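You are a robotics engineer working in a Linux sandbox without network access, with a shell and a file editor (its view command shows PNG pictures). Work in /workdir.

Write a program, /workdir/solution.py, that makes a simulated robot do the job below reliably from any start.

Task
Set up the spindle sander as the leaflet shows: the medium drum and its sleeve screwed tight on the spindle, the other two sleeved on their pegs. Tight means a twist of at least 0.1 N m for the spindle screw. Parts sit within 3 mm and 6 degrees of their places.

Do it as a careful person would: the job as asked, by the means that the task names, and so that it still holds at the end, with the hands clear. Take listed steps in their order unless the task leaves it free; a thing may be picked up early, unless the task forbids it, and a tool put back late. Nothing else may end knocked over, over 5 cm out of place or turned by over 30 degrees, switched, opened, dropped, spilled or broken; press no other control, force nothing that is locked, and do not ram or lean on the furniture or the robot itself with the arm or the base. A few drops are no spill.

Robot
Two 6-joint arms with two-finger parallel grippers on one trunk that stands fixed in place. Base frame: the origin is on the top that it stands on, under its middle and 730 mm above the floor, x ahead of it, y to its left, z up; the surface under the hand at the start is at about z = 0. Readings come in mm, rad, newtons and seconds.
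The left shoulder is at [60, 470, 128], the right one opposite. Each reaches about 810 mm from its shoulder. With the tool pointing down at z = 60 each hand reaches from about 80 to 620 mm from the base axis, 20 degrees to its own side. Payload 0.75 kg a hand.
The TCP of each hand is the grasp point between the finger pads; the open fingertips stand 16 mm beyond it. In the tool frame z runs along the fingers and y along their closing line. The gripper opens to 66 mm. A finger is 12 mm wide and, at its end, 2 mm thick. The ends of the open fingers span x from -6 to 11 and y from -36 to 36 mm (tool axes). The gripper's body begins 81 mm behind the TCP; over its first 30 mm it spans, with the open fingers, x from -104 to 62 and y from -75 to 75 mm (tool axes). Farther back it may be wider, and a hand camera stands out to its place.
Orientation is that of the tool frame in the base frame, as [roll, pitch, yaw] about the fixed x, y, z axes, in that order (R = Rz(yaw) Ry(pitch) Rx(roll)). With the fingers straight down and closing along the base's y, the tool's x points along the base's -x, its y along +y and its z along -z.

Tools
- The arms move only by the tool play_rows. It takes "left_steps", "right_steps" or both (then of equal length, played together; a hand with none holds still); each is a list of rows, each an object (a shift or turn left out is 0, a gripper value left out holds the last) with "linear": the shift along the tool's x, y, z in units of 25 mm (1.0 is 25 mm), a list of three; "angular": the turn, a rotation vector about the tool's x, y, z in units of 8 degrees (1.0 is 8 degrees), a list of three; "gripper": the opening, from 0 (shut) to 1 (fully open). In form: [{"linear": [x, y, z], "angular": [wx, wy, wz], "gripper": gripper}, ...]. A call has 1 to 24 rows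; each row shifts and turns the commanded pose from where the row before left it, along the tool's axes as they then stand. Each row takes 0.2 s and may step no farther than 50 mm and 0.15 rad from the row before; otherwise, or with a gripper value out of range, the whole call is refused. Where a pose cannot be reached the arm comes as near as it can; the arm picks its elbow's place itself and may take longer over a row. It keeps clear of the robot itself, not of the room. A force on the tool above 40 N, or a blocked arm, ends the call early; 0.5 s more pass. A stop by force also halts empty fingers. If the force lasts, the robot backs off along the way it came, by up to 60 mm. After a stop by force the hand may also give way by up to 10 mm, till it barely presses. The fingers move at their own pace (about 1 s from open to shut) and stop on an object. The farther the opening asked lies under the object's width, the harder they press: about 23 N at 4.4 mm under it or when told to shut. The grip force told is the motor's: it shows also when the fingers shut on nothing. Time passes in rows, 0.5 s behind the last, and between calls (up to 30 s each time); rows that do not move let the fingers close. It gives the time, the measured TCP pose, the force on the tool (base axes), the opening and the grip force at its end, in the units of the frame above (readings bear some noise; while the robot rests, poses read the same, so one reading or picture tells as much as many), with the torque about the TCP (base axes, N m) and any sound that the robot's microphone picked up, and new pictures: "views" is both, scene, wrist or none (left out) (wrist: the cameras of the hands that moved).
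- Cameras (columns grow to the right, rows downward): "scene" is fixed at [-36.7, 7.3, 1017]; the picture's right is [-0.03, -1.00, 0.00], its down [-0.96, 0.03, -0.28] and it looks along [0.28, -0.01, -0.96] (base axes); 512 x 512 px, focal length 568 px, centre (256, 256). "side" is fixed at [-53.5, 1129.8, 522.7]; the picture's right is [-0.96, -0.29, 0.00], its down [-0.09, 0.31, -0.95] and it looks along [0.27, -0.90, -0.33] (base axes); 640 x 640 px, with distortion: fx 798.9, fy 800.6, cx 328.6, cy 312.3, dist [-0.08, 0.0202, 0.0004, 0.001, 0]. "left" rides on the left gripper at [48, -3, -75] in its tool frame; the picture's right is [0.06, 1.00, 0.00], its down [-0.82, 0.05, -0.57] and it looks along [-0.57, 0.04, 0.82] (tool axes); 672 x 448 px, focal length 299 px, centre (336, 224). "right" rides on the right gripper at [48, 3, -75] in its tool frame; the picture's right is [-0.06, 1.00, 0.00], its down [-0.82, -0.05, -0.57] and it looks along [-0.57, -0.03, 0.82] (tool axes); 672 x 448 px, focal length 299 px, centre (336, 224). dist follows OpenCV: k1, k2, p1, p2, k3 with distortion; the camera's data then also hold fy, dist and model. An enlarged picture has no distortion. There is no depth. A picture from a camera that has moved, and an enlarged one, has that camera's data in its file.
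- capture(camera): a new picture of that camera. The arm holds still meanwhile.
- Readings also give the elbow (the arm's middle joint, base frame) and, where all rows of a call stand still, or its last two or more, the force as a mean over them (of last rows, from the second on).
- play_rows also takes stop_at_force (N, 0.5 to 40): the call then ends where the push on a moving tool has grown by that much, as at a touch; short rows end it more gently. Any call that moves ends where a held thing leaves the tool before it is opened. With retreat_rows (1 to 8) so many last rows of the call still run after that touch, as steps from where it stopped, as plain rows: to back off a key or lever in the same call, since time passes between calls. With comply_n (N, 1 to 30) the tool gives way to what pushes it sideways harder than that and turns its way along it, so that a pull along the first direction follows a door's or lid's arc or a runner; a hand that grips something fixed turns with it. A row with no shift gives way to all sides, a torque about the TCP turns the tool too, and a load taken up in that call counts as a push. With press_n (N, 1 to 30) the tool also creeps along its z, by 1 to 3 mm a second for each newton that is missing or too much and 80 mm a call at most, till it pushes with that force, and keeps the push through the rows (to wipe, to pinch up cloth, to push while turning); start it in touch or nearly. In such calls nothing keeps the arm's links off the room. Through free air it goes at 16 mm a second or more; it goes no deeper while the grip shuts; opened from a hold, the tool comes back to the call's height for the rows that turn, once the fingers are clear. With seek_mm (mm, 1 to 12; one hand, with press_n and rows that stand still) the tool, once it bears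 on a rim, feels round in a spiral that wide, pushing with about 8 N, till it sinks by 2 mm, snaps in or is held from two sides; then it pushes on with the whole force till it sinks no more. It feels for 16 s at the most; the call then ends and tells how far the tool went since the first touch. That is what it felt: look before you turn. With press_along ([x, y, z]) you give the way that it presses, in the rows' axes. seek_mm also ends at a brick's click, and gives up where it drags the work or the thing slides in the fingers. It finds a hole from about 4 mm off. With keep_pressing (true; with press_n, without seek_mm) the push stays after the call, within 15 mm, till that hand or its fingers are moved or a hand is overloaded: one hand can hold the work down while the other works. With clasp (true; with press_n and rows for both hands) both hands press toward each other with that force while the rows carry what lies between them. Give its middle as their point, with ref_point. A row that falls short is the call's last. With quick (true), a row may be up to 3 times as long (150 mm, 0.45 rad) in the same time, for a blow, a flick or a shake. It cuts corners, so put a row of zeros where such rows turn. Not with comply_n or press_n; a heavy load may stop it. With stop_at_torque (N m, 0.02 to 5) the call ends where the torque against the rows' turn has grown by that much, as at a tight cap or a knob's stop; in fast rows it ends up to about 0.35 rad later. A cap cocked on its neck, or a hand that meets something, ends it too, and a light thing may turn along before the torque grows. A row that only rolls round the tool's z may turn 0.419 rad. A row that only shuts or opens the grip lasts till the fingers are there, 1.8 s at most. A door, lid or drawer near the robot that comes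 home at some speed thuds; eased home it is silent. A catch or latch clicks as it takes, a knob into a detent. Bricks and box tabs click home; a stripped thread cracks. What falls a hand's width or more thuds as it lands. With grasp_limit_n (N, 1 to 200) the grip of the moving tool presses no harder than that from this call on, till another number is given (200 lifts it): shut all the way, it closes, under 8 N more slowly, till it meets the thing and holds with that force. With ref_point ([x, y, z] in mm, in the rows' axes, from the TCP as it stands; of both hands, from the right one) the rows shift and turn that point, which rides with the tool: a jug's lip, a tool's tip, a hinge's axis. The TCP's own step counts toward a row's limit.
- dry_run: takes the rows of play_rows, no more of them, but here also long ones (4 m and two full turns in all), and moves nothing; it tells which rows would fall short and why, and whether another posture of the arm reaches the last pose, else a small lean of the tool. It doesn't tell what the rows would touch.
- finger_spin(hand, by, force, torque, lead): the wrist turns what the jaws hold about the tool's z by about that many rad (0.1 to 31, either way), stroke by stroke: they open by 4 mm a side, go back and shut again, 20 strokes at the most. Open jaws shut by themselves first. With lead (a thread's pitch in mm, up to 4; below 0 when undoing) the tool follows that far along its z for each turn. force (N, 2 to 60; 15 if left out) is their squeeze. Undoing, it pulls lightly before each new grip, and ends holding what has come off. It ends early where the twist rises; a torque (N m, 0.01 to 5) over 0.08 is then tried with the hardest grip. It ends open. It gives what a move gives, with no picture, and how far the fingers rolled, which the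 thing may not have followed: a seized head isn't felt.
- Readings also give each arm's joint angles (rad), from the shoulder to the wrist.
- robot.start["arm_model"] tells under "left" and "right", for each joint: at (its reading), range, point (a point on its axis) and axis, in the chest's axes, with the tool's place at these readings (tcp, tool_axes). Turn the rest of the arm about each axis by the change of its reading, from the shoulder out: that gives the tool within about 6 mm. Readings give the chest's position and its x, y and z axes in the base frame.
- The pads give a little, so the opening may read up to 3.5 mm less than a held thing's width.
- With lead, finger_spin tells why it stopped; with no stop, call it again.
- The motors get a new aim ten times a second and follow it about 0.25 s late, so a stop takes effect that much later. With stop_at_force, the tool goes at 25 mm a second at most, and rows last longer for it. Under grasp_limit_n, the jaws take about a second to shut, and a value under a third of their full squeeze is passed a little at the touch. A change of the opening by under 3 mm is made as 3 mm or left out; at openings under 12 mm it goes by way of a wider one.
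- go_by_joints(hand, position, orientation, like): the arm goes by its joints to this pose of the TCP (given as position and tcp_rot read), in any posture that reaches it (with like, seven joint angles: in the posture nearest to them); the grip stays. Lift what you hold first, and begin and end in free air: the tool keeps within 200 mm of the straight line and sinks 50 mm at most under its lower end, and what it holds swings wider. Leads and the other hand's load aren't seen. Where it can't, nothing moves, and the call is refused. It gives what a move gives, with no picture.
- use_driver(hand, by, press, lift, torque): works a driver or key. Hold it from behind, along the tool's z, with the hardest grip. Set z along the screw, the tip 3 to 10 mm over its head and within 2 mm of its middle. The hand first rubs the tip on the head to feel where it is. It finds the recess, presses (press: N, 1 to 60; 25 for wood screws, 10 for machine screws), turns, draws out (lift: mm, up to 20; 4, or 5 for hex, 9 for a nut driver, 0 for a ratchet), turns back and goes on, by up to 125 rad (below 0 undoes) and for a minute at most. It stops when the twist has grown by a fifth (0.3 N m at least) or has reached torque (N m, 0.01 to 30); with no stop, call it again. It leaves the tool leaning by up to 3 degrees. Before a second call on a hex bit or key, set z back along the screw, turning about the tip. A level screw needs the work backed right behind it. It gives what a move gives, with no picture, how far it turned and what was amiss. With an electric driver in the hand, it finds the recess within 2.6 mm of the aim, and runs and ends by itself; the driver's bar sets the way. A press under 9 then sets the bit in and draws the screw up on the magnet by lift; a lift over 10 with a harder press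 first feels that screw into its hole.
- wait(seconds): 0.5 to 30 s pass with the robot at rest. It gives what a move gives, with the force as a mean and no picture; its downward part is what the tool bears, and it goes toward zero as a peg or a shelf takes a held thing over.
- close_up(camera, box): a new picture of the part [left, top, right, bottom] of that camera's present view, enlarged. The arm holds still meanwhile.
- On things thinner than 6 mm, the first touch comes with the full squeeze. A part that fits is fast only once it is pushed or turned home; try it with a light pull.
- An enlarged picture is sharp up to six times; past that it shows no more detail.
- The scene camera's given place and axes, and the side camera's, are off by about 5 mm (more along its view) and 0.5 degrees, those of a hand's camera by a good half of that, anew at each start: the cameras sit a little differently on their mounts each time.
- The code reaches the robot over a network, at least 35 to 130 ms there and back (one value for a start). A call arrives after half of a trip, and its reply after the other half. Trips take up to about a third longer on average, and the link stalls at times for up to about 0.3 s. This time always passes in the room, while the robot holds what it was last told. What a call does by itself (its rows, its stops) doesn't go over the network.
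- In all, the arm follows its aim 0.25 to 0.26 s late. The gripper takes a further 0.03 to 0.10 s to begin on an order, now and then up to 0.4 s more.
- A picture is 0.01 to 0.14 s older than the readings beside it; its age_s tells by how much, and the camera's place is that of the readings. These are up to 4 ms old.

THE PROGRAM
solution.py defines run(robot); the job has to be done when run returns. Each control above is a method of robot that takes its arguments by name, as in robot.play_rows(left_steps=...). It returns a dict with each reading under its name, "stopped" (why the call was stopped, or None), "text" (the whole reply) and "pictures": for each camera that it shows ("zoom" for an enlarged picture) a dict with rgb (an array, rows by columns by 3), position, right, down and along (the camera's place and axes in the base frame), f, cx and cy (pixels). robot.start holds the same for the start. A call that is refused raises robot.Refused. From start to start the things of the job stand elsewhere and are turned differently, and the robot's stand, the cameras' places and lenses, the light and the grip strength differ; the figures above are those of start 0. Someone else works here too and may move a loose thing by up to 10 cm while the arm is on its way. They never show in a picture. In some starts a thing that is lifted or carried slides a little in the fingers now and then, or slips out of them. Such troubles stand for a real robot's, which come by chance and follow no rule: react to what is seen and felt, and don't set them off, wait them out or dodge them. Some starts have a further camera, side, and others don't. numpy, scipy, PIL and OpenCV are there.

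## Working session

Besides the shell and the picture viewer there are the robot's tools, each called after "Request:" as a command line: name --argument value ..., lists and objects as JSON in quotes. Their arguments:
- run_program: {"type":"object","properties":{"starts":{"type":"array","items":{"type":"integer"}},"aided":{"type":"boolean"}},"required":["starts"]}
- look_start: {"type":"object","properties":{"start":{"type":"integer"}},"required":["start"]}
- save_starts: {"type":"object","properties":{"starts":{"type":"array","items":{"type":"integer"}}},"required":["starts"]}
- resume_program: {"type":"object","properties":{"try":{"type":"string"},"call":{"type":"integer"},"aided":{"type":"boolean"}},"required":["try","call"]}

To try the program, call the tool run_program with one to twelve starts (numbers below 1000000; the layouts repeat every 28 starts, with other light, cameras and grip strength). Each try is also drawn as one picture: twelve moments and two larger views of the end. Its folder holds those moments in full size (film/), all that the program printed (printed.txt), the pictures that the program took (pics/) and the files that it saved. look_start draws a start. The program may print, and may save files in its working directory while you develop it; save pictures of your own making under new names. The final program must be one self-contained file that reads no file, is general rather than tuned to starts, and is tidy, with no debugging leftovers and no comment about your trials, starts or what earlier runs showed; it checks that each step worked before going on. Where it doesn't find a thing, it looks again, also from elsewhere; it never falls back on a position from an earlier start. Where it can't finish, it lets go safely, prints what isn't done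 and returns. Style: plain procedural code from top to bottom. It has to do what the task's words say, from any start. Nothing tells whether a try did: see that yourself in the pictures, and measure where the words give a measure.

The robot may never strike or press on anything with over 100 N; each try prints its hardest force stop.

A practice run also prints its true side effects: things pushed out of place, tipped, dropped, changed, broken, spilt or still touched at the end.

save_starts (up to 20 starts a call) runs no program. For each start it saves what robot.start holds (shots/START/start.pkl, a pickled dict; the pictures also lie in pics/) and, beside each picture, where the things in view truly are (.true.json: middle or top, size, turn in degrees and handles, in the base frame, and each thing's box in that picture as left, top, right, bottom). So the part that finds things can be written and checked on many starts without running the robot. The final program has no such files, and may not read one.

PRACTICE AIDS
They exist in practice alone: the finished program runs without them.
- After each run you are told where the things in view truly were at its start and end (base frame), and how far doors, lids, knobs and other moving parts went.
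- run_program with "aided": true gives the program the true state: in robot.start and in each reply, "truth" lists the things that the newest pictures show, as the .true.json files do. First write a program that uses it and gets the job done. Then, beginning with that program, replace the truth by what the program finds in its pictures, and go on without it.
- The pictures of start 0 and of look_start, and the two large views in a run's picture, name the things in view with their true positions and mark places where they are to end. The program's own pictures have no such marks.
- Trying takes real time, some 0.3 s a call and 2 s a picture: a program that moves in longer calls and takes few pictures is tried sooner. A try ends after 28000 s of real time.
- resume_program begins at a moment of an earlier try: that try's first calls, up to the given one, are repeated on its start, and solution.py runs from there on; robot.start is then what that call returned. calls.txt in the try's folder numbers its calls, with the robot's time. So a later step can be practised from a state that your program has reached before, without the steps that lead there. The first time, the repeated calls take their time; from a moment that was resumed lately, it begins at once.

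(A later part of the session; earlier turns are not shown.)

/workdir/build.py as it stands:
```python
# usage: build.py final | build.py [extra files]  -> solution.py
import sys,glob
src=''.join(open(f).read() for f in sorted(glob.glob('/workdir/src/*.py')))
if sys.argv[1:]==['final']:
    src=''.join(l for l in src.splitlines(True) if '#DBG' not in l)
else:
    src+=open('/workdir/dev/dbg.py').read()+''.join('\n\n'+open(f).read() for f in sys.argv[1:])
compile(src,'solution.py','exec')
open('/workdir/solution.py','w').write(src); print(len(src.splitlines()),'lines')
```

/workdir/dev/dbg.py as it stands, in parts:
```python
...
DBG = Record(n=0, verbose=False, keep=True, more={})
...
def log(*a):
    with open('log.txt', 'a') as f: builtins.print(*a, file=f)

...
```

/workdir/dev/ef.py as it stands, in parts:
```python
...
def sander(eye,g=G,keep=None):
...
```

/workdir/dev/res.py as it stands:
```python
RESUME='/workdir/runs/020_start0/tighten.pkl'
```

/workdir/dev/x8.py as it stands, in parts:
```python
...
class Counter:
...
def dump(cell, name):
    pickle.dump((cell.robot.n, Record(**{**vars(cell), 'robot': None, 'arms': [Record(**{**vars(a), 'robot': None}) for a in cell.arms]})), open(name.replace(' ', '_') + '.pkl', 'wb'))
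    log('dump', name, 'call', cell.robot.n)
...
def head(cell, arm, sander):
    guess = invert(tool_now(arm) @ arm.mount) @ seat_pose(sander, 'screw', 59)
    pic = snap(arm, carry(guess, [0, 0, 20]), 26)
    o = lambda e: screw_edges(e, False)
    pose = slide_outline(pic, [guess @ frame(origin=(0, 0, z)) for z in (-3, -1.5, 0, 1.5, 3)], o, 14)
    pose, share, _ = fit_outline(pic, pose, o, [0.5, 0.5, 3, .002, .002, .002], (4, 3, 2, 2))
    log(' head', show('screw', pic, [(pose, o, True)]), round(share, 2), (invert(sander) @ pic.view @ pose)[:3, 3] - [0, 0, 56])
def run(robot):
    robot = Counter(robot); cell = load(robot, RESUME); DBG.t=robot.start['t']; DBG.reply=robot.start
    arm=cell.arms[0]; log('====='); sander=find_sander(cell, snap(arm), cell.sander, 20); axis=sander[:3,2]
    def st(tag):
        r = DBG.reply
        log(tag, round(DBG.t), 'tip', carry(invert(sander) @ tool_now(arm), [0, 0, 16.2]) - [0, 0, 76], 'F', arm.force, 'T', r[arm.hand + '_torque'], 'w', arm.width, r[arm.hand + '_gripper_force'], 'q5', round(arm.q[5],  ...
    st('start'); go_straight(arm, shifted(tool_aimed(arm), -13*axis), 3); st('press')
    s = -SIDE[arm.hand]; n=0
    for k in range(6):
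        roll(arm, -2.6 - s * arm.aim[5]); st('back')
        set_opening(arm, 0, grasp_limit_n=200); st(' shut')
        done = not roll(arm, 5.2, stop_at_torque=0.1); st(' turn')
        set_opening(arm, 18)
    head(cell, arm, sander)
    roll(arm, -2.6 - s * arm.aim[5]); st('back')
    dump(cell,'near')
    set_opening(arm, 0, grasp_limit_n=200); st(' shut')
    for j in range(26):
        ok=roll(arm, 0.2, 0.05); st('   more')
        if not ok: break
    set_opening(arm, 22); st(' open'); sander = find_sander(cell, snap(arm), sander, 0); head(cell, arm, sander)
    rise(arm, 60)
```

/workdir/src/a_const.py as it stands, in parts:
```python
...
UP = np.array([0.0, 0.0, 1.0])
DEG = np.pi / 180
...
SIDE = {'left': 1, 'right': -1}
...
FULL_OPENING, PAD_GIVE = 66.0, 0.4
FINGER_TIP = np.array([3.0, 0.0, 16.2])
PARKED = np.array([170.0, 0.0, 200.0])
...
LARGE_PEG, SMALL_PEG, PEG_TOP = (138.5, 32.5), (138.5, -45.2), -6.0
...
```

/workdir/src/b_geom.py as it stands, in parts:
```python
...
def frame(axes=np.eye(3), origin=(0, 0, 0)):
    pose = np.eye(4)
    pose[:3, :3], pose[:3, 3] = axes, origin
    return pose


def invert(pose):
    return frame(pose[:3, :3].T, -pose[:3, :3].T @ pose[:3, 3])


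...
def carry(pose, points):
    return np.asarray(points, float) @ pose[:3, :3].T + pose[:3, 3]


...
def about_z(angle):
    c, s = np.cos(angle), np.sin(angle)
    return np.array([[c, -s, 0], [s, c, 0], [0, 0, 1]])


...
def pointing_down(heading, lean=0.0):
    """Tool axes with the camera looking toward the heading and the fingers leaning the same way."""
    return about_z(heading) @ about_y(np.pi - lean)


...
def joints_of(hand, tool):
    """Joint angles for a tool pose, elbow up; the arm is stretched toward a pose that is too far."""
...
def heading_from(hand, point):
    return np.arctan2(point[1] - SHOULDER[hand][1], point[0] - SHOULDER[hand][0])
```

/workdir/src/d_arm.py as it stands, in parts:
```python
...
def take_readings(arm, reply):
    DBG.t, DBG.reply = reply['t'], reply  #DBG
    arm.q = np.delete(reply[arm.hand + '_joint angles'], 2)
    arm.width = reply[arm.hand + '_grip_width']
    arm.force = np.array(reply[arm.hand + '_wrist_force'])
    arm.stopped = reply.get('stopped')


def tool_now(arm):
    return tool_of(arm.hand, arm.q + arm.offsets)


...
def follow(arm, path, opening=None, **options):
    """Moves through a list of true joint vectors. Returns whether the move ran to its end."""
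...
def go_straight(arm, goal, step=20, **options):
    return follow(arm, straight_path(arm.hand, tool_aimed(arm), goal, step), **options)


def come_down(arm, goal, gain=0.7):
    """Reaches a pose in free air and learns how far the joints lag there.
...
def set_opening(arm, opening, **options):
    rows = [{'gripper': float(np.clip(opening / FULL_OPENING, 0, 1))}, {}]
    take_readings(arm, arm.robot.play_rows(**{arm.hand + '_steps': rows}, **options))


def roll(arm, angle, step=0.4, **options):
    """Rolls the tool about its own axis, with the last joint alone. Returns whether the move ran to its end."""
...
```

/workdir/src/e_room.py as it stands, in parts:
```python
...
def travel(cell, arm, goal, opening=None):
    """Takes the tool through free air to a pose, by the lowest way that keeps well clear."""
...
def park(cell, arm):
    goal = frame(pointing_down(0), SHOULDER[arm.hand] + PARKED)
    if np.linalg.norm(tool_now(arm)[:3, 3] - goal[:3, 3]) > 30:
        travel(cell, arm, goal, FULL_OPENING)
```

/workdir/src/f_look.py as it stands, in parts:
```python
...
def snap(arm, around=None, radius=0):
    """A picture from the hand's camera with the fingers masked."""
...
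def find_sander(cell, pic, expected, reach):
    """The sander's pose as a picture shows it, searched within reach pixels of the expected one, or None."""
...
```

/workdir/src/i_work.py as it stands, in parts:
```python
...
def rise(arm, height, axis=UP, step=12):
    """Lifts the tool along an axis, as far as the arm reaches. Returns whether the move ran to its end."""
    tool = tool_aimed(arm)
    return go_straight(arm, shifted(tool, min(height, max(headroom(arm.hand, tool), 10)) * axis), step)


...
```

Request:
resume_program --try "020_start0" --call 297

```text
start 0: the program ran to its end; ended at 564 s after 59 calls; force stops 0; side effects: none; picture: runs/023_start0/film.png
truly, at the start (base frame, mm): spindle sander middle [281.0, -39.0, 82.0], turned -89.0 degrees; bottom washer middle [354.0, 155.0, 23.0], turned -89.0 degrees; medium rubber drum middle [425.0, -25.0, 47.0], turned 12.0 degrees; medium sanding sleeve middle [309.0, 324.0, 47.0], turned -42.0 degrees; small rubber drum middle [164.0, -151.0, 47.0], turned 176.0 degrees; small sanding sleeve middle [293.0, -229.0, 47.0], turned 69.0 degrees; large rubber drum middle [180.0, -250.0, 47.0], turned 97.0 degrees; large sanding sleeve middle [416.0, -250.0, 47.0], turned -121.0 degrees; throat ring middle [347.0, 240.0, 26.0], turned -89.0 degrees; clamp disc middle [267.0, -320.0, 17.0], turned 31.0 degrees; spindle screw middle [266.0, 268.0, 16.0], turned 11.0 degrees; spindle sander board middle [321.0, -36.0, 12.0], turned -89.0 degrees; electric cross screwdriver middle [424.0, -374.0, 171.0], turned -89.0 degrees; way bar (green end pushed in: it drives in; red: o middle [420.0, -374.0, 120.0], slid to 5.0 (shut -5.0, open 5.0); electric cross screwdriver shaft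 middle [425.0, -374.0, 67.0], turned to -0.0 degrees (shut 0.0, open 360.0); tool block middle [425.0, -374.0, 47.0], turned -89.0 degrees
truly, at the end (base frame, mm): spindle sander middle [281.0, -38.0, 82.0], turned -89.0 degrees; bottom washer middle [281.0, 9.0, 77.0], turned 19.0 degrees; medium rubber drum middle [281.0, 10.0, 114.0], turned 133.0 degrees; medium sanding sleeve middle [280.0, 9.0, 114.0], turned 4.0 degrees; small rubber drum middle [164.0, -151.0, 47.0], turned 176.0 degrees; small sanding sleeve middle [293.0, -229.0, 47.0], turned 69.0 degrees; large rubber drum middle [180.0, -249.0, 47.0], turned 97.0 degrees; large sanding sleeve middle [416.0, -249.0, 47.0], turned -121.0 degrees; throat ring middle [280.0, 10.0, 78.0], turned -106.0 degrees; clamp disc middle [281.0, 9.0, 154.0], turned 34.0 degrees; spindle screw middle [280.0, 9.0, 152.0], turned -44.0 degrees; spindle sander board middle [321.0, -36.0, 12.0], turned -89.0 degrees; electric cross screwdriver middle [424.0, -373.0, 171.0], turned -90.0 degrees; way bar (green end pushed in: it drives in; red: o middle [419.0, -374.0, 120.0], slid to 5.0 (shut -5.0, open 5.0); electric cross screwdriver shaft middle [425.0, -374.0, 67.0], turned to 0.4 degrees (shut 0.0, open 360.0); spindle sander leaflet middle [600.0, 18.0, 133.0], turned -91.0 degrees
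truly, parts that move: way bar (green end pushed in: it drives in; red: o slides from -5 (shut) to 5 (open) mm: 5 at the start, 5 to 5 on the way, 5 at the end; electric cross screwdriver shaft turns from 0 (shut) to 360 (open) degrees: -0 at the start, -0 to 0.4 on the way, 0.4 at the end
```

```bash
cd /workdir && ./lg | grep -v sander | cut -c1-200
```

```text
=====
start 449 tip [-0.43 0.15 1.68] F [2.6 -7.8 1.9] T [0.03, -0.01, 0.04] w 23.8 0.0 q5 0.04 lag [3. 2. -7. -4. 6. 6.] 
press 451 tip [-0.94 -0.09 1.46] F [1.6 -4.7 7.6] T [0.11, 0.04, 0.05] w 23.8 0.1 q5 0.04 lag [3. 25. -3. -4. 3. 6.] 
back 453 tip [-5.21 4.73 2.37] F [0.8 0.7 4.6] T [0.07, 0.05, -0.08] w 23.8 0.1 q5 2.58 lag [13. 31. -10. 1. 2. 22.] 
 shut 454 tip [-3.21 -0.43 2.37] F [-1.1 2.8 3.2] T [-0.01, 0.0, -0.11] w 9.7 23.1 q5 2.6 lag [6. 31. -10. -8. -0. 10.] 
 turn 460 tip [-1.63 -2.68 1.42] F [-2.5 2.9 3.3] T [-0.06, 0.06, 0.09] w 9.7 22.7 q5 -2.58 lag [-1. 25. -3. -4. -5. -13.] 
back 464 tip [-5.3 3.97 1.94] F [-0.8 2.6 2.] T [0.07, 0.01, -0.07] w 18.0 0.1 q5 2.59 lag [13. 29. -8. -2. -2. 19.] 
 shut 465 tip [-3.95 0.17 1.94] F [-1.9 5.3 1.7] T [0.05, 0.03, -0.05] w 9.7 22.7 q5 2.6 lag [6. 29. -8. -4. -4. 12.] 
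 turn 470 tip [-1.67 -2.69 2.15] F [-1.6 1.9 7.2] T [-0.02, 0.04, 0.08] w 9.7 22.9 q5 -2.58 lag [-1. 27. -4. -4. -4. -12.] 
back 474 tip [-5.12 3.64 1.52] F [-0.6 3.5 1.7] T [0.09, -0.02, -0.05] w 17.6 0.2 q5 2.59 lag [11. 27. -6. 1. -4. 15.] 
 shut 476 tip [-2.94 0. 2.14] F [-2.5 5.3 2.2] T [-0.08, -0.03, -0.08] w 9.7 23.3 q5 2.6 lag [4. 27. -4. -2. -4. 10.] 
 turn 480 tip [-1.07 -2.89 1.98] F [0.5 -1.4 9.6] T [0.1, 0.14, 0.05] w 9.7 22.9 q5 -2.58 lag [-1. 29. -8. -6. 2. -10.] 
back 485 tip [-4.08 3.42 1.96] F [0.1 0.7 2.9] T [0.09, 0.04, -0.1] w 18.0 0.4 q5 2.59 lag [11. 29. -8. -2. 2. 20.] 
 shut 486 tip [-3.31 -0.17 1.95] F [-0.7 1. 5.9] T [0.07, 0.06, -0.02] w 9.7 23.1 q5 2.6 lag [4. 29. -8. -2. -2. 6.] 
 turn 491 tip [-1.71 -2.54 1.97] F [0.5 -2. 8.4] T [0.13, 0.09, 0.07] w 9.7 22.9 q5 -2.58 lag [1. 29. -8. -8. -0. -8.] 
back 496 tip [-5.18 3.13 2.54] F [-0.2 3.8 5.4] T [0.11, 0.07, -0.1] w 17.6 0.7 q5 2.6 lag [11. 29. -6. -1. -5. 12.] 
 shut 497 tip [-4.32 0.48 1.52] F [-3. 7. 1.8] T [-0.03, 0.07, -0.05] w 9.7 22.9 q5 2.6 lag [6. 27. -6. -2. -7. 6.] 
 turn 502 tip [-2.25 -3.44 1.95] F [-1.5 1.4 7.9] T [0.01, 0.04, 0.06] w 9.7 23.1 q5 -2.58 lag [-1. 29. -8. -6. -4. -12.] 
back 506 tip [-3.88 3.52 1.97] F [-0.6 1.1 1.7] T [-0.02, 0.03, -0.05] w 17.6 0.1 q5 2.59 lag [11. 29. -8. -2. 3. 13.] 
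 shut 507 tip [-3.01 0.21 1.96] F [0.1 0.7 4.9] T [0.04, 0.03, -0.03] w 9.7 23.0 q5 2.6 lag [4. 29. -8. -1. -0. 10.] 
 turn 514 tip [-1.62 -2.2 1.43] F [-2.4 3.2 2.1] T [0.07, -0.01, 0.07] w 9.7 22.9 q5 -2.59 lag [-1. 25. -3. -2. -4. -6.] 
 head 2 0.85 [-0.59 -0.8 2.89]
back 518 tip [-5.15 3.56 2.54] F [-1.4 3.2 3.4] T [0.06, 0.05, -0.07] w 17.6 0.4 q5 2.59 lag [13. 29. -6. -4. -4. 17.] 
dump near call 325
 shut 520 tip [-3.74 0.27 1.52] F [-2.1 5.3 2.] T [-0.01, 0.0, -0.07] w 9.7 22.5 q5 2.6 lag [6. 27. -6. -4. -5. 12.] 
 more 521 tip [-3.77 1.39 1.11] F [-3.3 5.2 2.4] T [0.01, 0.0, 0.08] w 9.7 23.1 q5 2.41 lag [8. 25. -4. -4. -5. -2.] 
 more 523 tip [-3.6 1.47 1.41] F [0.9 -0.8 4.] T [0.06, 0.1, 0.14] w 9.7 22.9 q5 2.21 lag [8. 25. -3. -4. -5. -6.] 
 more 524 tip [-3.01 1.75 1.42] F [1.4 -1.5 6.4] T [0.0, 0.17, 0.2] w 9.7 23.0 q5 2.01 lag [8. 25. -3. -4. -2. -4.] 
 more 526 tip [-2.27 2.11 2.17] F [0.6 -0.6 4.9] T [-0.03, 0.12, 0.13] w 9.7 23.5 q5 1.81 lag [8. 27. -4. -4. 3. -6.] 
 more 527 tip [-1.65 2.4 1.46] F [-1.2 0.8 2.5] T [-0.07, 0.06, 0.09] w 9.7 22.8 q5 1.61 lag [8. 25. -3. -4. 5. -4.] 
 more 529 tip [-1.1 2.67 2.21] F [1.3 -4.5 8.2] T [0.03, 0.1, 0.07] w 9.7 22.7 q5 1.41 lag [8. 27. -4. -4. 9. -7.] 
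 more 530 tip [-0.68 2.87 1.49] F [1.7 -2.9 1.6] T [0.11, -0.03, 0.1] w 9.7 23.1 q5 1.22 lag [8. 25. -3. -4. 10. -8.] 
 more 532 tip [0.05 3.22 2.2] F [0.1 -0.5 0.5] T [-0.11, -0.07, 0.15] w 9.7 22.9 q5 1.01 lag [8. 24. 1. -4. 10. -2.] 
 more 534 tip [0.85 2.46 2.82] F [1.8 -2.6 1.3] T [-0.06, -0.07, 0.11] w 9.7 22.8 q5 0.81 lag [6. 24. 3. -4. 10. -3.] 
 more 535 tip [1.03 3.21 1.81] F [3.2 -7.5 6.1] T [0.02, 0.01, 0.07] w 9.7 22.9 q5 0.61 lag [8. 22. 3. -6. 12. -2.] 
 more 537 tip [1.85 2.46 2.26] F [3.3 -7. 2.8] T [0.02, -0.05, 0.11] w 9.7 23.4 q5 0.41 lag [6. 24. 1. -6. 16. -1.] 
 more 538 tip [2.09 1.43 2.12] F [2.3 -7.1 4.4] T [-0.04, -0.02, 0.09] w 9.7 23.2 q5 0.21 lag [4. 22. 4. -6. 12. -4.] 
 more 540 tip [2.14 1.45 1.65] F [4.2 -9.6 7.4] T [-0.03, 0.11, 0.02] w 9.7 22.6 q5 0.02 lag [4. 24. -1. -6. 17. -10.] 
 more 542 tip [2.2 0.73 2.25] F [0.3 -1. 0.7] T [-0.15, -0.06, 0.08] w 9.7 23.5 q5 -0.18 lag [1. 24. 1. -2. 14. -10.] 
 more 543 tip [2.6 -0.52 1.56] F [1. -3.4 0.4] T [-0.27, -0.09, 0.03] w 9.7 23.1 q5 -0.38 lag [1. 25. -3. -8. 17. -11.] 
 more 545 tip [2.22 -0.22 1.55] F [3.4 -7.9 8.2] T [-0.01, 0.11, 0.09] w 9.7 23.1 q5 -0.58 lag [1. 25. -3. -6. 16. -12.] 
 more 546 tip [1.83 -0.4 1.67] F [2.7 -6.3 7.3] T [0.05, 0.13, 0.11] w 9.7 23.0 q5 -0.79 lag [1. 27. -6. -6. 17. -6.] 
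 more 548 tip [2.02 -1.45 2.69] F [0.7 -5.4 3.9] T [-0.09, 0.02, 0.1] w 9.7 22.8 q5 -0.98 lag [-1. 29. -6. -6. 16. -9.] 
 more 549 tip [1.63 -1.63 2.67] F [0.1 -2.8 3.1] T [-0.08, 0.05, 0.01] w 9.7 23.0 q5 -1.18 lag [-1. 29. -6. -6. 14. -10.] 
 more 551 tip [1.24 -1.81 2.66] F [-1.7 -0.9 1.4] T [-0.1, 0.06, 0.07] w 9.7 23.1 q5 -1.38 lag [-1. 29. -6. -6. 12. -9.] 
 more 552 tip [0.7 -2.06 1.61] F [1.3 -5. 6.9] T [0.07, 0.07, 0.07] w 9.7 23.4 q5 -1.58 lag [-1. 27. -6. -6. 9. -8.] 
 more 554 tip [0.3 -2.25 2.02] F [0.3 -2.9 7.8] T [0.09, 0.05, 0.07] w 9.7 22.9 q5 -1.78 lag [-1. 29. -8. -6. 9. -9.] 
 more 556 tip [-0.1 -2.44 2.01] F [-2.6 2.3 2.] T [-0.08, 0.0, 0.07] w 9.7 23.1 q5 -1.98 lag [-1. 29. -8. -6. 7. -9.] 
 more 557 tip [-0.67 -2.23 2.] F [-1.9 2.7 1.5] T [-0.08, 0.0, 0.06] w 9.7 22.5 q5 -2.18 lag [-1. 29. -8. -4. 5. -8.] 
 more 559 tip [-1.06 -2.41 1.98] F [-2. 1.8 -0.3] T [-0.07, -0.06, 0.07] w 9.7 22.8 q5 -2.38 lag [-1. 29. -8. -4. 3. -9.] 
 more 560 tip [-1.5 -1.01 2.16] F [-3. 3.8 -0.1] T [-0.1, -0.02, 0.09] w 9.7 22.8 q5 -2.58 lag [1. 27. -4. -2. -0. -10.] 
 open 561 tip [-0.11 -2.45 2.18] F [-0.4 -1.3 3.4] T [0.06, 0.02, 0.03] w 21.2 0.0 q5 -2.58 lag [-1. 27. -4. -6. 3. -8.] 
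 head 4 0.86 [-0.25 -0.41 1.28]
```

```bash
cd /workdir && python3 - <<'EOF'
s=open('dev/x8.py').read()
a=s.index("    st('start')")
s=s[:a].replace("[0, 0, 16.2]","FINGER_TIP")+'''    st('start'); rise(arm, 25); s = -SIDE[arm.hand]
    hd=heading_from(arm.hand, sander[:3,3])-np.arctan2(sander[1,0],sander[0,0])
    def at(a, h): 
        axes=pointing_down(hd)@about_z(a); return sander@frame(axes, (76+h)*UP-axes@FINGER_TIP)
    roll(arm, -1.7 - s*arm.aim[5])
    for k in range(8):
        for j in range(5):
            come_down(arm, at(-1.7, 4), 0.6); st('hover')
            if j==0 and k%2==0: sander = find_sander(cell, snap(arm), sander, 10); head(cell, arm, sander)
            if np.hypot(*carry(invert(sander) @ tool_now(arm), FINGER_TIP)[:2]) < 1.5: break
        go_straight(arm, at(-1.7,-7), 3); st(' press')
        set_opening(arm, 0, grasp_limit_n=200); st(' shut')
        dump(cell,'s%d'%k)
        ok=follow(arm,[joints_of(arm.hand, at(a,-7)) for a in np.linspace(-1.7,1.7,25)[1:]], stop_at_torque=0.08); st(' turn')
        if not ok:
            for j in range(14):
                ok=roll(arm, 0.05, 0.03); take_readings(arm, robot.wait(seconds=0.5)); st('   more')
                if not ok: break
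            break
        set_opening(arm, 24); go_straight(arm, at(1.7,8), 8); roll(arm,-3.4)
    set_opening(arm, 24); st(' open'); sander = find_sander(cell, snap(arm), sander, 0); head(cell, arm, sander)
    rise(arm, 60)
'''
open('dev/x9.py','w').write(s)
EOF
echo "RESUME='/workdir/runs/023_start0/near.pkl'" > dev/res.py; python3 build.py dev/res.py dev/x9.py
```

```text
1544 lines
```

Request:
resume_program --try "023_start0" --call 325

```text
start 0: the program ran to its end; ended at 676 s after 73 calls; force stops 0; side effects: none; picture: runs/024_start0/film.png
truly, at the start (base frame, mm): spindle sander middle [281.0, -39.0, 82.0], turned -89.0 degrees; bottom washer middle [354.0, 155.0, 23.0], turned -89.0 degrees; medium rubber drum middle [425.0, -25.0, 47.0], turned 12.0 degrees; medium sanding sleeve middle [309.0, 324.0, 47.0], turned -42.0 degrees; small rubber drum middle [164.0, -151.0, 47.0], turned 176.0 degrees; small sanding sleeve middle [293.0, -229.0, 47.0], turned 69.0 degrees; large rubber drum middle [180.0, -250.0, 47.0], turned 97.0 degrees; large sanding sleeve middle [416.0, -250.0, 47.0], turned -121.0 degrees; throat ring middle [347.0, 240.0, 26.0], turned -89.0 degrees; clamp disc middle [267.0, -320.0, 17.0], turned 31.0 degrees; spindle screw middle [266.0, 268.0, 16.0], turned 11.0 degrees; spindle sander board middle [321.0, -36.0, 12.0], turned -89.0 degrees; electric cross screwdriver middle [424.0, -374.0, 171.0], turned -89.0 degrees; way bar (green end pushed in: it drives in; red: o middle [420.0, -374.0, 120.0], slid to 5.0 (shut -5.0, open 5.0); electric cross screwdriver shaft middle [425.0, -374.0, 67.0], turned to -0.0 degrees (shut 0.0, open 360.0); tool block middle [425.0, -374.0, 47.0],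 turned -89.0 degrees
truly, at the end (base frame, mm): spindle sander middle [281.0, -38.0, 82.0], turned -89.0 degrees; bottom washer middle [281.0, 9.0, 76.0], turned 18.0 degrees; medium rubber drum middle [281.0, 10.0, 114.0], turned 130.0 degrees; medium sanding sleeve middle [280.0, 9.0, 113.0], turned 2.0 degrees; small rubber drum middle [164.0, -150.0, 47.0], turned 176.0 degrees; small sanding sleeve middle [293.0, -229.0, 47.0], turned 69.0 degrees; large rubber drum middle [180.0, -249.0, 47.0], turned 97.0 degrees; large sanding sleeve middle [416.0, -249.0, 47.0], turned -121.0 degrees; throat ring middle [280.0, 10.0, 78.0], turned -106.0 degrees; clamp disc middle [281.0, 10.0, 153.0], turned 30.0 degrees; spindle screw middle [280.0, 9.0, 150.0], turned 16.0 degrees; spindle sander board middle [321.0, -35.0, 12.0], turned -89.0 degrees; electric cross screwdriver middle [424.0, -373.0, 171.0], turned -90.0 degrees; way bar (green end pushed in: it drives in; red: o middle [419.0, -373.0, 120.0], slid to 5.0 (shut -5.0, open 5.0); electric cross screwdriver shaft middle [425.0, -374.0, 67.0], turned to 0.4 degrees (shut 0.0, open 360.0); tool block middle [425.0, -374.0, 47.0], turned -89.0 degrees
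truly, parts that move: way bar (green end pushed in: it drives in; red: o slides from -5 (shut) to 5 (open) mm: 5 at the start, 5 to 5 on the way, 5 at the end; electric cross screwdriver shaft turns from 0 (shut) to 360 (open) degrees: -0 at the start, -0 to 0.4 on the way, 0.4 at the end
```

```bash
cd /workdir && ./lg | grep -v sander | cut -c1-220
```

```text
=====
start 518 tip [-1.82 4.09 1.67] F [-1.4 3.2 3.4] T [0.08, 0.05, -0.09] w 17.6 0.7 q5 2.59 lag [13. 29. -6. -4. -4. 17.] 
hover 523 tip [0.64 -1.03 5.56] F [2. -6.2 2.] T [0.05, -0.02, 0.02] w 17.6 0.0 q5 1.66 lag [-1. -1. 4. 1. -4. -2.] 
 head 3 0.85 [0.15 0.66 3.32]
 press 525 tip [0.87 -0.4 1.39] F [2.6 -6. 7.1] T [0.06, 0.04, 0.07] w 17.6 0.3 q5 1.65 lag [1. 16. 1. -7. 3. 5.] 
 shut 526 tip [0.87 -0.4 1.51] F [1.8 -5.5 5.3] T [0.02, -0.01, 0.02] w 9.7 22.5 q5 1.65 lag [1. 18. -2. -7. 6. 5.] 
dump s0 call 333
 turn 535 tip [0.12 0.82 1.22] F [1.8 -5. 4.6] T [0.03, -0.04, 0.03] w 9.7 22.6 q5 -1.74 lag [5. 21. -8. -9. 11. 7.] 
hover 542 tip [-1.37 1.29 4.74] F [3.3 -7. 1.7] T [0.04, -0.03, 0.05] w 23.8 0.1 q5 1.65 lag [2. 2. -2. -2. 1. 0.] 
hover 544 tip [0.58 -0.38 2.1] F [3.1 -6. 2.] T [0.04, 0.0, 0.07] w 23.8 0.0 q5 1.66 lag [0. 0. -3. -1. 3. -1.] 
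 press 545 tip [0.78 -0.29 1.55] F [3.1 -6.1 6.] T [0.08, 0.11, 0.07] w 23.8 0.0 q5 1.65 lag [0. 14. 5. -4. -1. 3.] 
 shut 547 tip [1.17 -0.1 1.56] F [1.5 -4.4 3.2] T [0.04, 0.0, 0.05] w 9.7 22.6 q5 1.65 lag [0. 14. 5. -4. 1. 3.] 
dump s1 call 341
 turn 554 tip [-0.14 1.23 1.79] F [1.9 -6.2 6.5] T [0.18, 0.02, 0.09] w 9.7 23.1 q5 -1.74 lag [3. 18. -1. -2. 4. 3.] 
hover 561 tip [-0.04 0.76 5.07] F [1.5 -4.5 1.2] T [0.02, -0.04, 0.1] w 23.8 0.0 q5 1.65 lag [0. 0. 1. 1. -0. 0.] 
 head 5 0.88 [0.2 0.82 2.17]
 press 563 tip [0.21 0.23 1.45] F [2. -5.2 6.7] T [0.1, 0.06, 0.07] w 23.8 0.1 q5 1.65 lag [-1. 15. 2. 2. 1. 1.] 
 shut 564 tip [0.64 0.43 1.21] F [2.1 -5. 3.1] T [0.03, -0.05, 0.03] w 9.7 22.8 q5 1.65 lag [-1. 18. -4. 2. 9. 1.] 
dump s2 call 350
 turn 572 tip [1.22 -0.38 1.35] F [0.2 -2.6 1.9] T [-0.12, -0.03, 0.1] w 9.7 23.6 q5 -1.74 lag [-0. 13. 5. -4. 1. 2.] 
hover 579 tip [0.02 0.13 3.22] F [3.1 -7.4 1.2] T [0.08, -0.01, 0.03] w 23.8 0.1 q5 1.65 lag [-0. -2. 2. 1. -2. 2.] 
 press 580 tip [-0.04 -0.28 1.92] F [2. -5.5 6.2] T [0.1, 0.08, 0.03] w 23.8 0.0 q5 1.65 lag [0. 20. -5. -2. 6. 6.] 
 shut 582 tip [0.58 0.01 1.34] F [3. -3.2 2.6] T [0.0, -0.04, 0.01] w 10.1 22.5 q5 1.65 lag [0. 20. -7. -2. 11. 6.] 
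dump s3 call 357
 turn 589 tip [0.95 -0.74 1.29] F [-0.3 -1.1 -0.2] T [-0.04, -0.01, 0.04] w 10.1 22.9 q5 -1.74 lag [-0. 17. -2. -5. 6. 0.] 
hover 596 tip [0.03 -0.33 3.99] F [2.1 -3.7 0.8] T [0.01, -0.04, 0.11] w 23.8 0.0 q5 1.66 lag [-0. 0. -0. 0. -0. -1.] 
 head 7 0.92 [0.53 0.83 0.95]
 press 598 tip [0.43 1.13 1.74] F [1.8 -4.7 6.1] T [0.09, 0.08, 0.09] w 23.8 0.1 q5 1.65 lag [3. 13. 7. -3. -1. 4.] 
 shut 600 tip [0.38 1.1 2.89] F [1.6 -4.5 4.] T [0.04, 0.02, 0.05] w 9.7 22.9 q5 1.65 lag [3. 17. 4. -3. 2. 7.] 
dump s4 call 366
 turn 609 tip [0.21 1.7 1.68] F [1.9 -5.6 6.6] T [0.03, 0.01, 0.15] w 9.4 23.3 q5 -1.74 lag [4. 17. 0. -4. 6. 3.] 
hover 616 tip [0.8 0.55 3.02] F [1.9 -5.3 1.9] T [0.08, -0.01, 0.09] w 23.4 0.1 q5 1.66 lag [-0. -2. 2. 0. -1. -1.] 
 press 617 tip [1.39 0.87 2.5] F [2.2 -5.5 6.2] T [0.07, 0.09, 0.06] w 23.8 0.3 q5 1.64 lag [3. 8. 18. -6. -8. 9.] 
 shut 619 tip [0.88 0.14 1.42] F [2. -6.5 5.8] T [0.01, -0.01, 0.04] w 9.7 22.9 q5 1.64 lag [3. 10. 11. -8. -5. 11.] 
dump s5 call 373
 turn 628 tip [-0.55 3.28 1.69] F [2.5 -6.1 1.2] T [-0.02, 0.02, 0.11] w 9.7 22.3 q5 -1.74 lag [7. 17. 0. -3. 6. 2.] 
hover 635 tip [-1.68 1.66 4.87] F [4.2 -7.1 0.8] T [0.04, 0.0, 0.05] w 23.8 0.0 q5 1.65 lag [3. 2. -2. -2. 1. 3.] 
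 head 9 0.88 [0.05 0.88 0.2]
hover 637 tip [0.06 0.03 2.92] F [2.9 -7.4 1.9] T [0.04, 0.02, 0.04] w 23.8 0.0 q5 1.65 lag [-0. -1. -0. 0. 0. 0.] 
 press 639 tip [0.54 0.26 1.46] F [3. -4.7 6.2] T [0.1, 0.05, 0.01] w 23.8 0.1 q5 1.65 lag [-0. 12. 9. 0. -4. 3.] 
 shut 640 tip [0.53 0.25 1.89] F [1.5 -3. 2.7] T [0.01, 0.0, 0.02] w 9.7 23.4 q5 1.65 lag [-0. 14. 7. 0. -2. 3.] 
dump s6 call 383
 turn 650 tip [0.76 0.8 1.9] F [2.9 -6. 5.5] T [0.09, -0.01, 0.16] w 9.7 23.2 q5 -1.74 lag [1. 13. 7. -2. 0. 2.] 
hover 657 tip [0.94 -0.54 4.11] F [3.2 -6.7 2.1] T [0.03, 0.0, 0.05] w 23.8 0.1 q5 1.66 lag [-1. -1. 1. 1. -0. -2.] 
 press 658 tip [0.83 -0.8 1.43] F [2.4 -5.7 6.2] T [0.11, 0.06, 0.08] w 23.8 0.1 q5 1.65 lag [-0. 16. 2. -5. 2. 8.] 
 shut 660 tip [0.23 0.05 0.82] F [1.1 -4.9 2.9] T [0.04, 0.01, 0.0] w 9.7 23.0 q5 1.65 lag [2. 16. -0. -5. 3. 8.] 
dump s7 call 390
 turn 668 tip [0.6 0.25 1.76] F [1.1 -4.8 3.1] T [-0.1, -0.03, 0.09] w 9.7 22.5 q5 -1.74 lag [1. 18. -2. -4. 7. 3.] 
 open 674 tip [0.54 -4.73 16.94] F [0.6 1. 0.] T [0.02, -0.02, -0.06] w 23.8 0.2 q5 1.64 lag [3. 21. -7. -2. 3. 23.] 
 head 11 0.86 [0.1 0.82 0.36]
```

```bash
cd /workdir && python3 - <<'EOF'
s=open('dev/x9.py').read()
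a=s.index("    st('start')")
s=s[:a]+'''    st('start'); s = -SIDE[arm.hand]
    hd=heading_from(arm.hand, sander[:3,3])-np.arctan2(sander[1,0],sander[0,0])
    def at(a, h): 
        axes=pointing_down(hd)@about_z(a); return sander@frame(axes, (76+h)*UP-axes@FINGER_TIP)
    def mean(n=6):
        T=[]
        for i in range(n): r=robot.wait(seconds=0.5); T.append(r['left_torque'][2])
        return np.array(T)
    for th in (0.02,0.035,0.05,0.065):
        q=arm.q[5]; ok=roll(arm,0.6,0.05,stop_at_torque=th); log('seated',th,round(q-arm.q[5],2),DBG.reply['left_torque'][2],mean(3),(arm.stopped or '')[:200])
        set_opening(arm,18); set_opening(arm,0)
    T=[];L=[]
    for j in range(10):
        roll(arm,0.08,0.08); T.append(DBG.reply['left_torque'][2]); L.append(1000*(arm.aim-arm.q)[5])
    log('steps',np.array(T),np.mean(T),np.array(L)); st('x')
    r=robot.finger_spin(hand='left',by=1.5,force=25,torque=0.12); take_readings(arm,r); arm.aim=arm.q.copy(); t=r['text']; log(r['stopped'], t[:t.index('t: ')][:400], t[t.index('chest axes'):][60:400])
    set_opening(arm, 24); rise(arm, 40); roll(arm,-3)
    for th in (0.02,0.035):
        q=arm.q[5]; ok=roll(arm,0.6,0.05,stop_at_torque=th); log('air',th,round(q-arm.q[5],2),DBG.reply['left_torque'][2],mean(3),(arm.stopped or '')[:200])
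    T=[];L=[]
    for j in range(10):
        roll(arm,0.08,0.08); T.append(DBG.reply['left_torque'][2]); L.append(1000*(arm.aim-arm.q)[5])
    log('steps',np.array(T),np.mean(T),np.array(L))
'''
open('dev/x10.py','w').write(s)
EOF
echo "RESUME='/workdir/runs/024_start0/s6.pkl'" > dev/res.py; python3 build.py dev/res.py dev/x10.py
```

```text
1545 lines
```

Request:
resume_program --try "024_start0" --call 383

```text
start 0: the program ran to its end; ended at 716 s after 57 calls; force stops 0; side effects: none; picture: runs/025_start0/film.png
truly, at the start (base frame, mm): spindle sander middle [281.0, -39.0, 82.0], turned -89.0 degrees; bottom washer middle [354.0, 155.0, 23.0], turned -89.0 degrees; medium rubber drum middle [425.0, -25.0, 47.0], turned 12.0 degrees; medium sanding sleeve middle [309.0, 324.0, 47.0], turned -42.0 degrees; small rubber drum middle [164.0, -151.0, 47.0], turned 176.0 degrees; small sanding sleeve middle [293.0, -229.0, 47.0], turned 69.0 degrees; large rubber drum middle [180.0, -250.0, 47.0], turned 97.0 degrees; large sanding sleeve middle [416.0, -250.0, 47.0], turned -121.0 degrees; throat ring middle [347.0, 240.0, 26.0], turned -89.0 degrees; clamp disc middle [267.0, -320.0, 17.0], turned 31.0 degrees; spindle screw middle [266.0, 268.0, 16.0], turned 11.0 degrees; spindle sander board middle [321.0, -36.0, 12.0], turned -89.0 degrees; electric cross screwdriver middle [424.0, -374.0, 171.0], turned -89.0 degrees; way bar (green end pushed in: it drives in; red: o middle [420.0, -374.0, 120.0], slid to 5.0 (shut -5.0, open 5.0); electric cross screwdriver shaft middle [425.0, -374.0, 67.0], turned to -0.0 degrees (shut 0.0, open 360.0); tool block middle [425.0, -374.0, 47.0], turned -89.0 degrees
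truly, at the end (base frame, mm): spindle sander middle [281.0, -38.0, 82.0], turned -89.0 degrees; bottom washer middle [281.0, 9.0, 76.0], turned 18.0 degrees; medium rubber drum middle [281.0, 10.0, 114.0], turned 131.0 degrees; medium sanding sleeve middle [280.0, 9.0, 113.0], turned 3.0 degrees; small rubber drum middle [164.0, -150.0, 47.0], turned 176.0 degrees; small sanding sleeve middle [293.0, -229.0, 47.0], turned 69.0 degrees; large rubber drum middle [180.0, -249.0, 47.0], turned 97.0 degrees; large sanding sleeve middle [416.0, -249.0, 47.0], turned -121.0 degrees; throat ring middle [280.0, 10.0, 78.0], turned -106.0 degrees; clamp disc middle [281.0, 10.0, 153.0], turned 30.0 degrees; spindle screw middle [280.0, 9.0, 150.0], turned 13.0 degrees; spindle sander board middle [321.0, -35.0, 12.0], turned -89.0 degrees; electric cross screwdriver middle [424.0, -373.0, 171.0], turned -90.0 degrees; way bar (green end pushed in: it drives in; red: o middle [419.0, -373.0, 120.0], slid to 5.0 (shut -5.0, open 5.0); electric cross screwdriver shaft middle [425.0, -374.0, 67.0], turned to 0.4 degrees (shut 0.0, open 360.0); spindle sander leaflet middle [600.0, 18.0, 133.0], turned -91.0 degrees
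truly, parts that move: way bar (green end pushed in: it drives in; red: o slides from -5 (shut) to 5 (open) mm: 5 at the start, 5 to 5 on the way, 5 at the end; electric cross screwdriver shaft turns from 0 (shut) to 360 (open) degrees: -0 at the start, -0 to 0.4 on the way, 0.4 at the end
```

```bash
cd /workdir && ./lg | grep -v sander | cut -c1-420
```

```text
=====
start 640 tip [0.03 0.83 1.29] F [1.5 -3. 2.7] T [0.01, 0.02, -0.02] w 9.7 22.7 q5 1.65 lag [-0. 14. 7. 0. -2. 3.] 
seated 0.02 0.03 -0.11 [-0.06 -0.08 -0.07] stopped in row 3 (left hand): the torque grew by the amount asked; the commanded pose is now the measured one
seated 0.035 0.07 -0.14 [-0.05 -0.08 -0.05] stopped in row 3 (left hand): the torque grew by the amount asked; the commanded pose is now the measured one
seated 0.05 0.07 -0.1 [-0.07 -0.03 -0.05] stopped in row 3 (left hand): the torque grew by the amount asked; the commanded pose is now the measured one
seated 0.065 0.29 -0.07 [-0.03 -0.05 -0.04] stopped in row 7 (left hand): the torque grew by the amount asked; the commanded pose is now the measured one
steps [0.1 0.07 0.16 0.17 0.19 0.19 0.2 0.09 0.11 0.11] 0.139 [-21. -24. -22. -22. -24. -20. -25. -21. -21. -24.]
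x 679 tip [0.78 1.25 1.3] F [0.2 -2.3 0.2] T [-0.17, -0.01, 0.11] w 9.4 22.9 q5 0.44 lag [-8. 29. -19. -4. 17. -19.] 
None 0]]
fingers rolled: 1.501
strokes: 2
air 0.02 0.59 0.04 [0.09 0.05 0.08] 
air 0.035 0.6 0.06 [0.06 0.03 0.06] 
steps [0.05 0.04 0.07 0.03 0.09 0.03 0.05 0.04 0.04 0.07] 0.051000000000000004 [-2.32 -5.32 -3.32 -3.32 -8.32 -6.32 -8.32 -7.32 -7.32 -5.32]
```

```bash
cd /workdir
python3 - <<'EOF'
s=open('dev/x9.py').read()
a=s.index("    st('start')")
s=s[:a]+'''    s = -SIDE[arm.hand]
    set_opening(arm, 30); rise(arm, 40); park(cell, arm); arm=cell.arms[1]
    peg=np.r_[LARGE_PEG, PEG_TOP]
    hd=heading_from(arm.hand, carry(sander,peg))-np.arctan2(sander[1,0],sander[0,0])
    def at(a, h): 
        axes=pointing_down(hd)@about_z(a); return sander@frame(axes, peg+h*UP-axes@FINGER_TIP)
    travel(cell, arm, at(-1,80), 30)
    for h in (40,15,8):
        come_down(arm, at(-1,h), .9); sander=find_sander(cell, snap(arm), sander, 20)
    def probe(tag, step):
        out=[]
        for th in (0.06,0.08,0.1,0.13,0.16,0.2,0.25):
            set_opening(arm,20); go_straight(arm, at(-1,h)); set_opening(arm,0,grasp_limit_n=200); keep=arm.aim.copy(); w=arm.width
            q=arm.q[5]; ok=roll(arm,0.5,step,stop_at_torque=th); out.append((th, 'no' if ok else round(abs(q-arm.q[5]),2)))
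            if ok: break
        log(tag,h,w,carry(invert(sander)@tool_now(arm),FINGER_TIP)-peg,out,DBG.reply['right_torque'][2],(1000*(arm.aim-arm.q))[5].round())
    for h in (-4,-9,-16,-26):
        set_opening(arm,24); come_down(arm, at(-1,h), .8); come_down(arm, at(-1,h), .5); probe('slow',0.06)
    probe('fast',0.4)
    set_opening(arm, 24); rise(arm, 60)
'''
open('dev/x10.py','w').write(s)
EOF
python3 build.py dev/res.py dev/x10.py
```

```text
1542 lines
```

Request:
resume_program --try "024_start0" --call 383

```text
start 0: the program ran to its end; ended at 785 s after 91 calls; force stops 0; side effects: none; picture: runs/026_start0/film.png
truly, at the start (base frame, mm): spindle sander middle [281.0, -39.0, 82.0], turned -89.0 degrees; bottom washer middle [354.0, 155.0, 23.0], turned -89.0 degrees; medium rubber drum middle [425.0, -25.0, 47.0], turned 12.0 degrees; medium sanding sleeve middle [309.0, 324.0, 47.0], turned -42.0 degrees; small rubber drum middle [164.0, -151.0, 47.0], turned 176.0 degrees; small sanding sleeve middle [293.0, -229.0, 47.0], turned 69.0 degrees; large rubber drum middle [180.0, -250.0, 47.0], turned 97.0 degrees; large sanding sleeve middle [416.0, -250.0, 47.0], turned -121.0 degrees; throat ring middle [347.0, 240.0, 26.0], turned -89.0 degrees; clamp disc middle [267.0, -320.0, 17.0], turned 31.0 degrees; spindle screw middle [266.0, 268.0, 16.0], turned 11.0 degrees; spindle sander board middle [321.0, -36.0, 12.0], turned -89.0 degrees; electric cross screwdriver middle [424.0, -374.0, 171.0], turned -89.0 degrees; way bar (green end pushed in: it drives in; red: o middle [420.0, -374.0, 120.0], slid to 5.0 (shut -5.0, open 5.0); electric cross screwdriver shaft middle [425.0, -374.0, 67.0], turned to -0.0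 degrees (shut 0.0, open 360.0); tool block middle [425.0, -374.0, 47.0], turned -89.0 degrees
truly, at the end (base frame, mm): spindle sander middle [281.0, -38.0, 82.0], turned -89.0 degrees; bottom washer middle [281.0, 9.0, 76.0], turned 19.0 degrees; medium rubber drum middle [280.0, 10.0, 114.0], turned 132.0 degrees; medium sanding sleeve middle [280.0, 9.0, 113.0], turned 4.0 degrees; small rubber drum middle [164.0, -150.0, 47.0], turned 176.0 degrees; small sanding sleeve middle [293.0, -229.0, 47.0], turned 69.0 degrees; large rubber drum middle [180.0, -249.0, 47.0], turned 97.0 degrees; large sanding sleeve middle [416.0, -249.0, 47.0], turned -121.0 degrees; throat ring middle [280.0, 10.0, 78.0], turned -106.0 degrees; clamp disc middle [281.0, 10.0, 153.0], turned 33.0 degrees; spindle screw middle [280.0, 9.0, 150.0], turned 29.0 degrees; spindle sander board middle [321.0, -35.0, 12.0], turned -89.0 degrees; way bar (green end pushed in: it drives in; red: o middle [419.0, -373.0, 120.0], slid to 5.0 (shut -5.0, open 5.0); electric cross screwdriver middle [424.0, -373.0, 171.0], turned -90.0 degrees; tool block middle [425.0, -374.0, 47.0], turned -89.0 degrees; spindle sander leaflet middle [600.0, 18.0, 133.0], turned -91.0 degrees
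truly, parts that move: way bar (green end pushed in: it drives in; red: o slides from -5 (shut) to 5 (open) mm: 5 at the start, 5 to 5 on the way, 5 at the end; electric cross screwdriver shaft turns from 0 (shut) to 360 (open) degrees: -0 at the start, -0 to 0.4 on the way, 0.4 at the end
```

```bash
cd /workdir && ./lg | grep -v sander | cut -c1-420
```

```text
=====
travel left 0 0 15.8 [37. 277.]
travel right 0 0 12.9 [183. 84.]
slow -4 11.9 [1.7 0.6 -7.51] [(0.06, np.float64(0.17)), (0.08, np.float64(0.18)), (0.1, np.float64(0.2)), (0.13, 'no')] 0.05 11.0
slow -9 11.9 [1.45 0.78 -9.47] [(0.06, 'no')] 0.11 15.0
slow -16 11.9 [1.89 0.44 -19.44] [(0.06, np.float64(0.19)), (0.08, np.float64(0.16)), (0.1, np.float64(0.17)), (0.13, np.float64(0.23)), (0.16, 'no')] 0.05 11.0
slow -26 11.9 [0.85 0.52 -29.14] [(0.06, np.float64(0.15)), (0.08, np.float64(0.16)), (0.1, np.float64(0.21)), (0.13, 'no')] 0.07 19.0
fast -26 11.9 [0.98 0.43 -29.99] [(0.06, np.float64(0.27)), (0.08, 'no')] 0.04 19.0
```

```bash
cd /workdir && python3 - <<'EOF'
s=open('dev/x9.py').read()
a=s.index("    st('start')")
s=s[:a]+'''    s = -SIDE[arm.hand]
    hd=heading_from(arm.hand, sander[:3,3])-np.arctan2(sander[1,0],sander[0,0])
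    def at(a, h): 
        axes=pointing_down(hd)@about_z(a); return sander@frame(axes, (76+h)*UP-axes@FINGER_TIP)
    def tr():
        T={t['name']:t for t in robot.capture(camera='left')['truth']}
        return [(T[n]['yaw'],T[n]['centre'][2]) if n in T else None for n in ('spindle screw','clamp disc','medium rubber drum')]
    log([t for t in robot.capture(camera='left')['truth'] if 'spindle screw' in t['name']])
    def sweep(a0,a1,n,h,tag):
        for a in np.linspace(a0,a1,n+1)[1:]:
            go_straight(arm, at(a,h), 8); Tz=DBG.reply['left_torque'][2]
            log(tag,round(a/DEG), Tz, (1000*(arm.aim-arm.trim-arm.q))[5].round(), arm.width, tr())
    sweep(-1.7,1.7,20,-7,'head')
    set_opening(arm,24); go_straight(arm, at(1.7,8), 8); roll(arm,-3.4); set_opening(arm,46)
    come_down(arm, at(-1.7, 4), .6); come_down(arm, at(-1.7, -6), .6); st('disc'); set_opening(arm,0); st('shut')
    sweep(-1.7,0,10,-7,'disc')
    set_opening(arm, 46); rise(arm, 60)
'''
open('dev/x10.py','w').write(s)
EOF
echo "RESUME='/workdir/runs/024_start0/s4.pkl'" > dev/res.py; python3 build.py dev/res.py dev/x10.py
```

```text
1539 lines
```

Request:
resume_program --try "024_start0" --call 366 --aided true

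```text
start 0: the program ran to its end; ended at 670 s after 71 calls; force stops 0; side effects: none; picture: runs/027_start0/film.png
truly, at the start (base frame, mm): spindle sander middle [281.0, -39.0, 82.0], turned -89.0 degrees; bottom washer middle [354.0, 155.0, 23.0], turned -89.0 degrees; medium rubber drum middle [425.0, -25.0, 47.0], turned 12.0 degrees; medium sanding sleeve middle [309.0, 324.0, 47.0], turned -42.0 degrees; small rubber drum middle [164.0, -151.0, 47.0], turned 176.0 degrees; small sanding sleeve middle [293.0, -229.0, 47.0], turned 69.0 degrees; large rubber drum middle [180.0, -250.0, 47.0], turned 97.0 degrees; large sanding sleeve middle [416.0, -250.0, 47.0], turned -121.0 degrees; throat ring middle [347.0, 240.0, 26.0], turned -89.0 degrees; clamp disc middle [267.0, -320.0, 17.0], turned 31.0 degrees; spindle screw middle [266.0, 268.0, 16.0], turned 11.0 degrees; spindle sander board middle [321.0, -36.0, 12.0], turned -89.0 degrees; electric cross screwdriver middle [424.0, -374.0, 171.0], turned -89.0 degrees; way bar (green end pushed in: it drives in; red: o middle [420.0, -374.0, 120.0], slid to 5.0 (shut -5.0, open 5.0); electric cross screwdriver shaft middle [425.0, -374.0, 67.0], turned to -0.0 degrees (shut 0.0, open 360.0); tool block middle [425.0, -374.0, 47.0], turned -89.0 degrees
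truly, at the end (base frame, mm): spindle sander middle [281.0, -24.0, 82.0], turned -85.0 degrees; bottom washer middle [277.0, 23.0, 76.0], turned 19.0 degrees; medium rubber drum middle [277.0, 24.0, 114.0], turned 130.0 degrees; medium sanding sleeve middle [277.0, 24.0, 113.0], turned 3.0 degrees; small rubber drum middle [164.0, -150.0, 47.0], turned 176.0 degrees; small sanding sleeve middle [293.0, -228.0, 47.0], turned 69.0 degrees; large rubber drum middle [179.0, -249.0, 47.0], turned 97.0 degrees; large sanding sleeve middle [415.0, -249.0, 47.0], turned -121.0 degrees; throat ring middle [277.0, 24.0, 78.0], turned -102.0 degrees; clamp disc middle [277.0, 24.0, 153.0], turned 28.0 degrees; spindle screw middle [277.0, 24.0, 150.0], turned 39.0 degrees; spindle sander board middle [321.0, -35.0, 12.0], turned -89.0 degrees; electric cross screwdriver middle [424.0, -372.0, 171.0], turned -90.0 degrees; way bar (green end pushed in: it drives in; red: o middle [419.0, -373.0, 120.0], slid to 5.0 (shut -5.0, open 5.0); electric cross screwdriver shaft middle [425.0, -373.0, 67.0], turned to 0.4 degrees (shut 0.0, open 360.0); spindle sander leaflet middle [600.0, 18.0, 133.0], turned -91.0 degrees
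truly, parts that move: way bar (green end pushed in: it drives in; red: o slides from -5 (shut) to 5 (open) mm: 5 at the start, 5 to 5 on the way, 5 at the end; electric cross screwdriver shaft turns from 0 (shut) to 360 (open) degrees: -0 at the start, -0 to 0.4 on the way, 0.4 at the end
```

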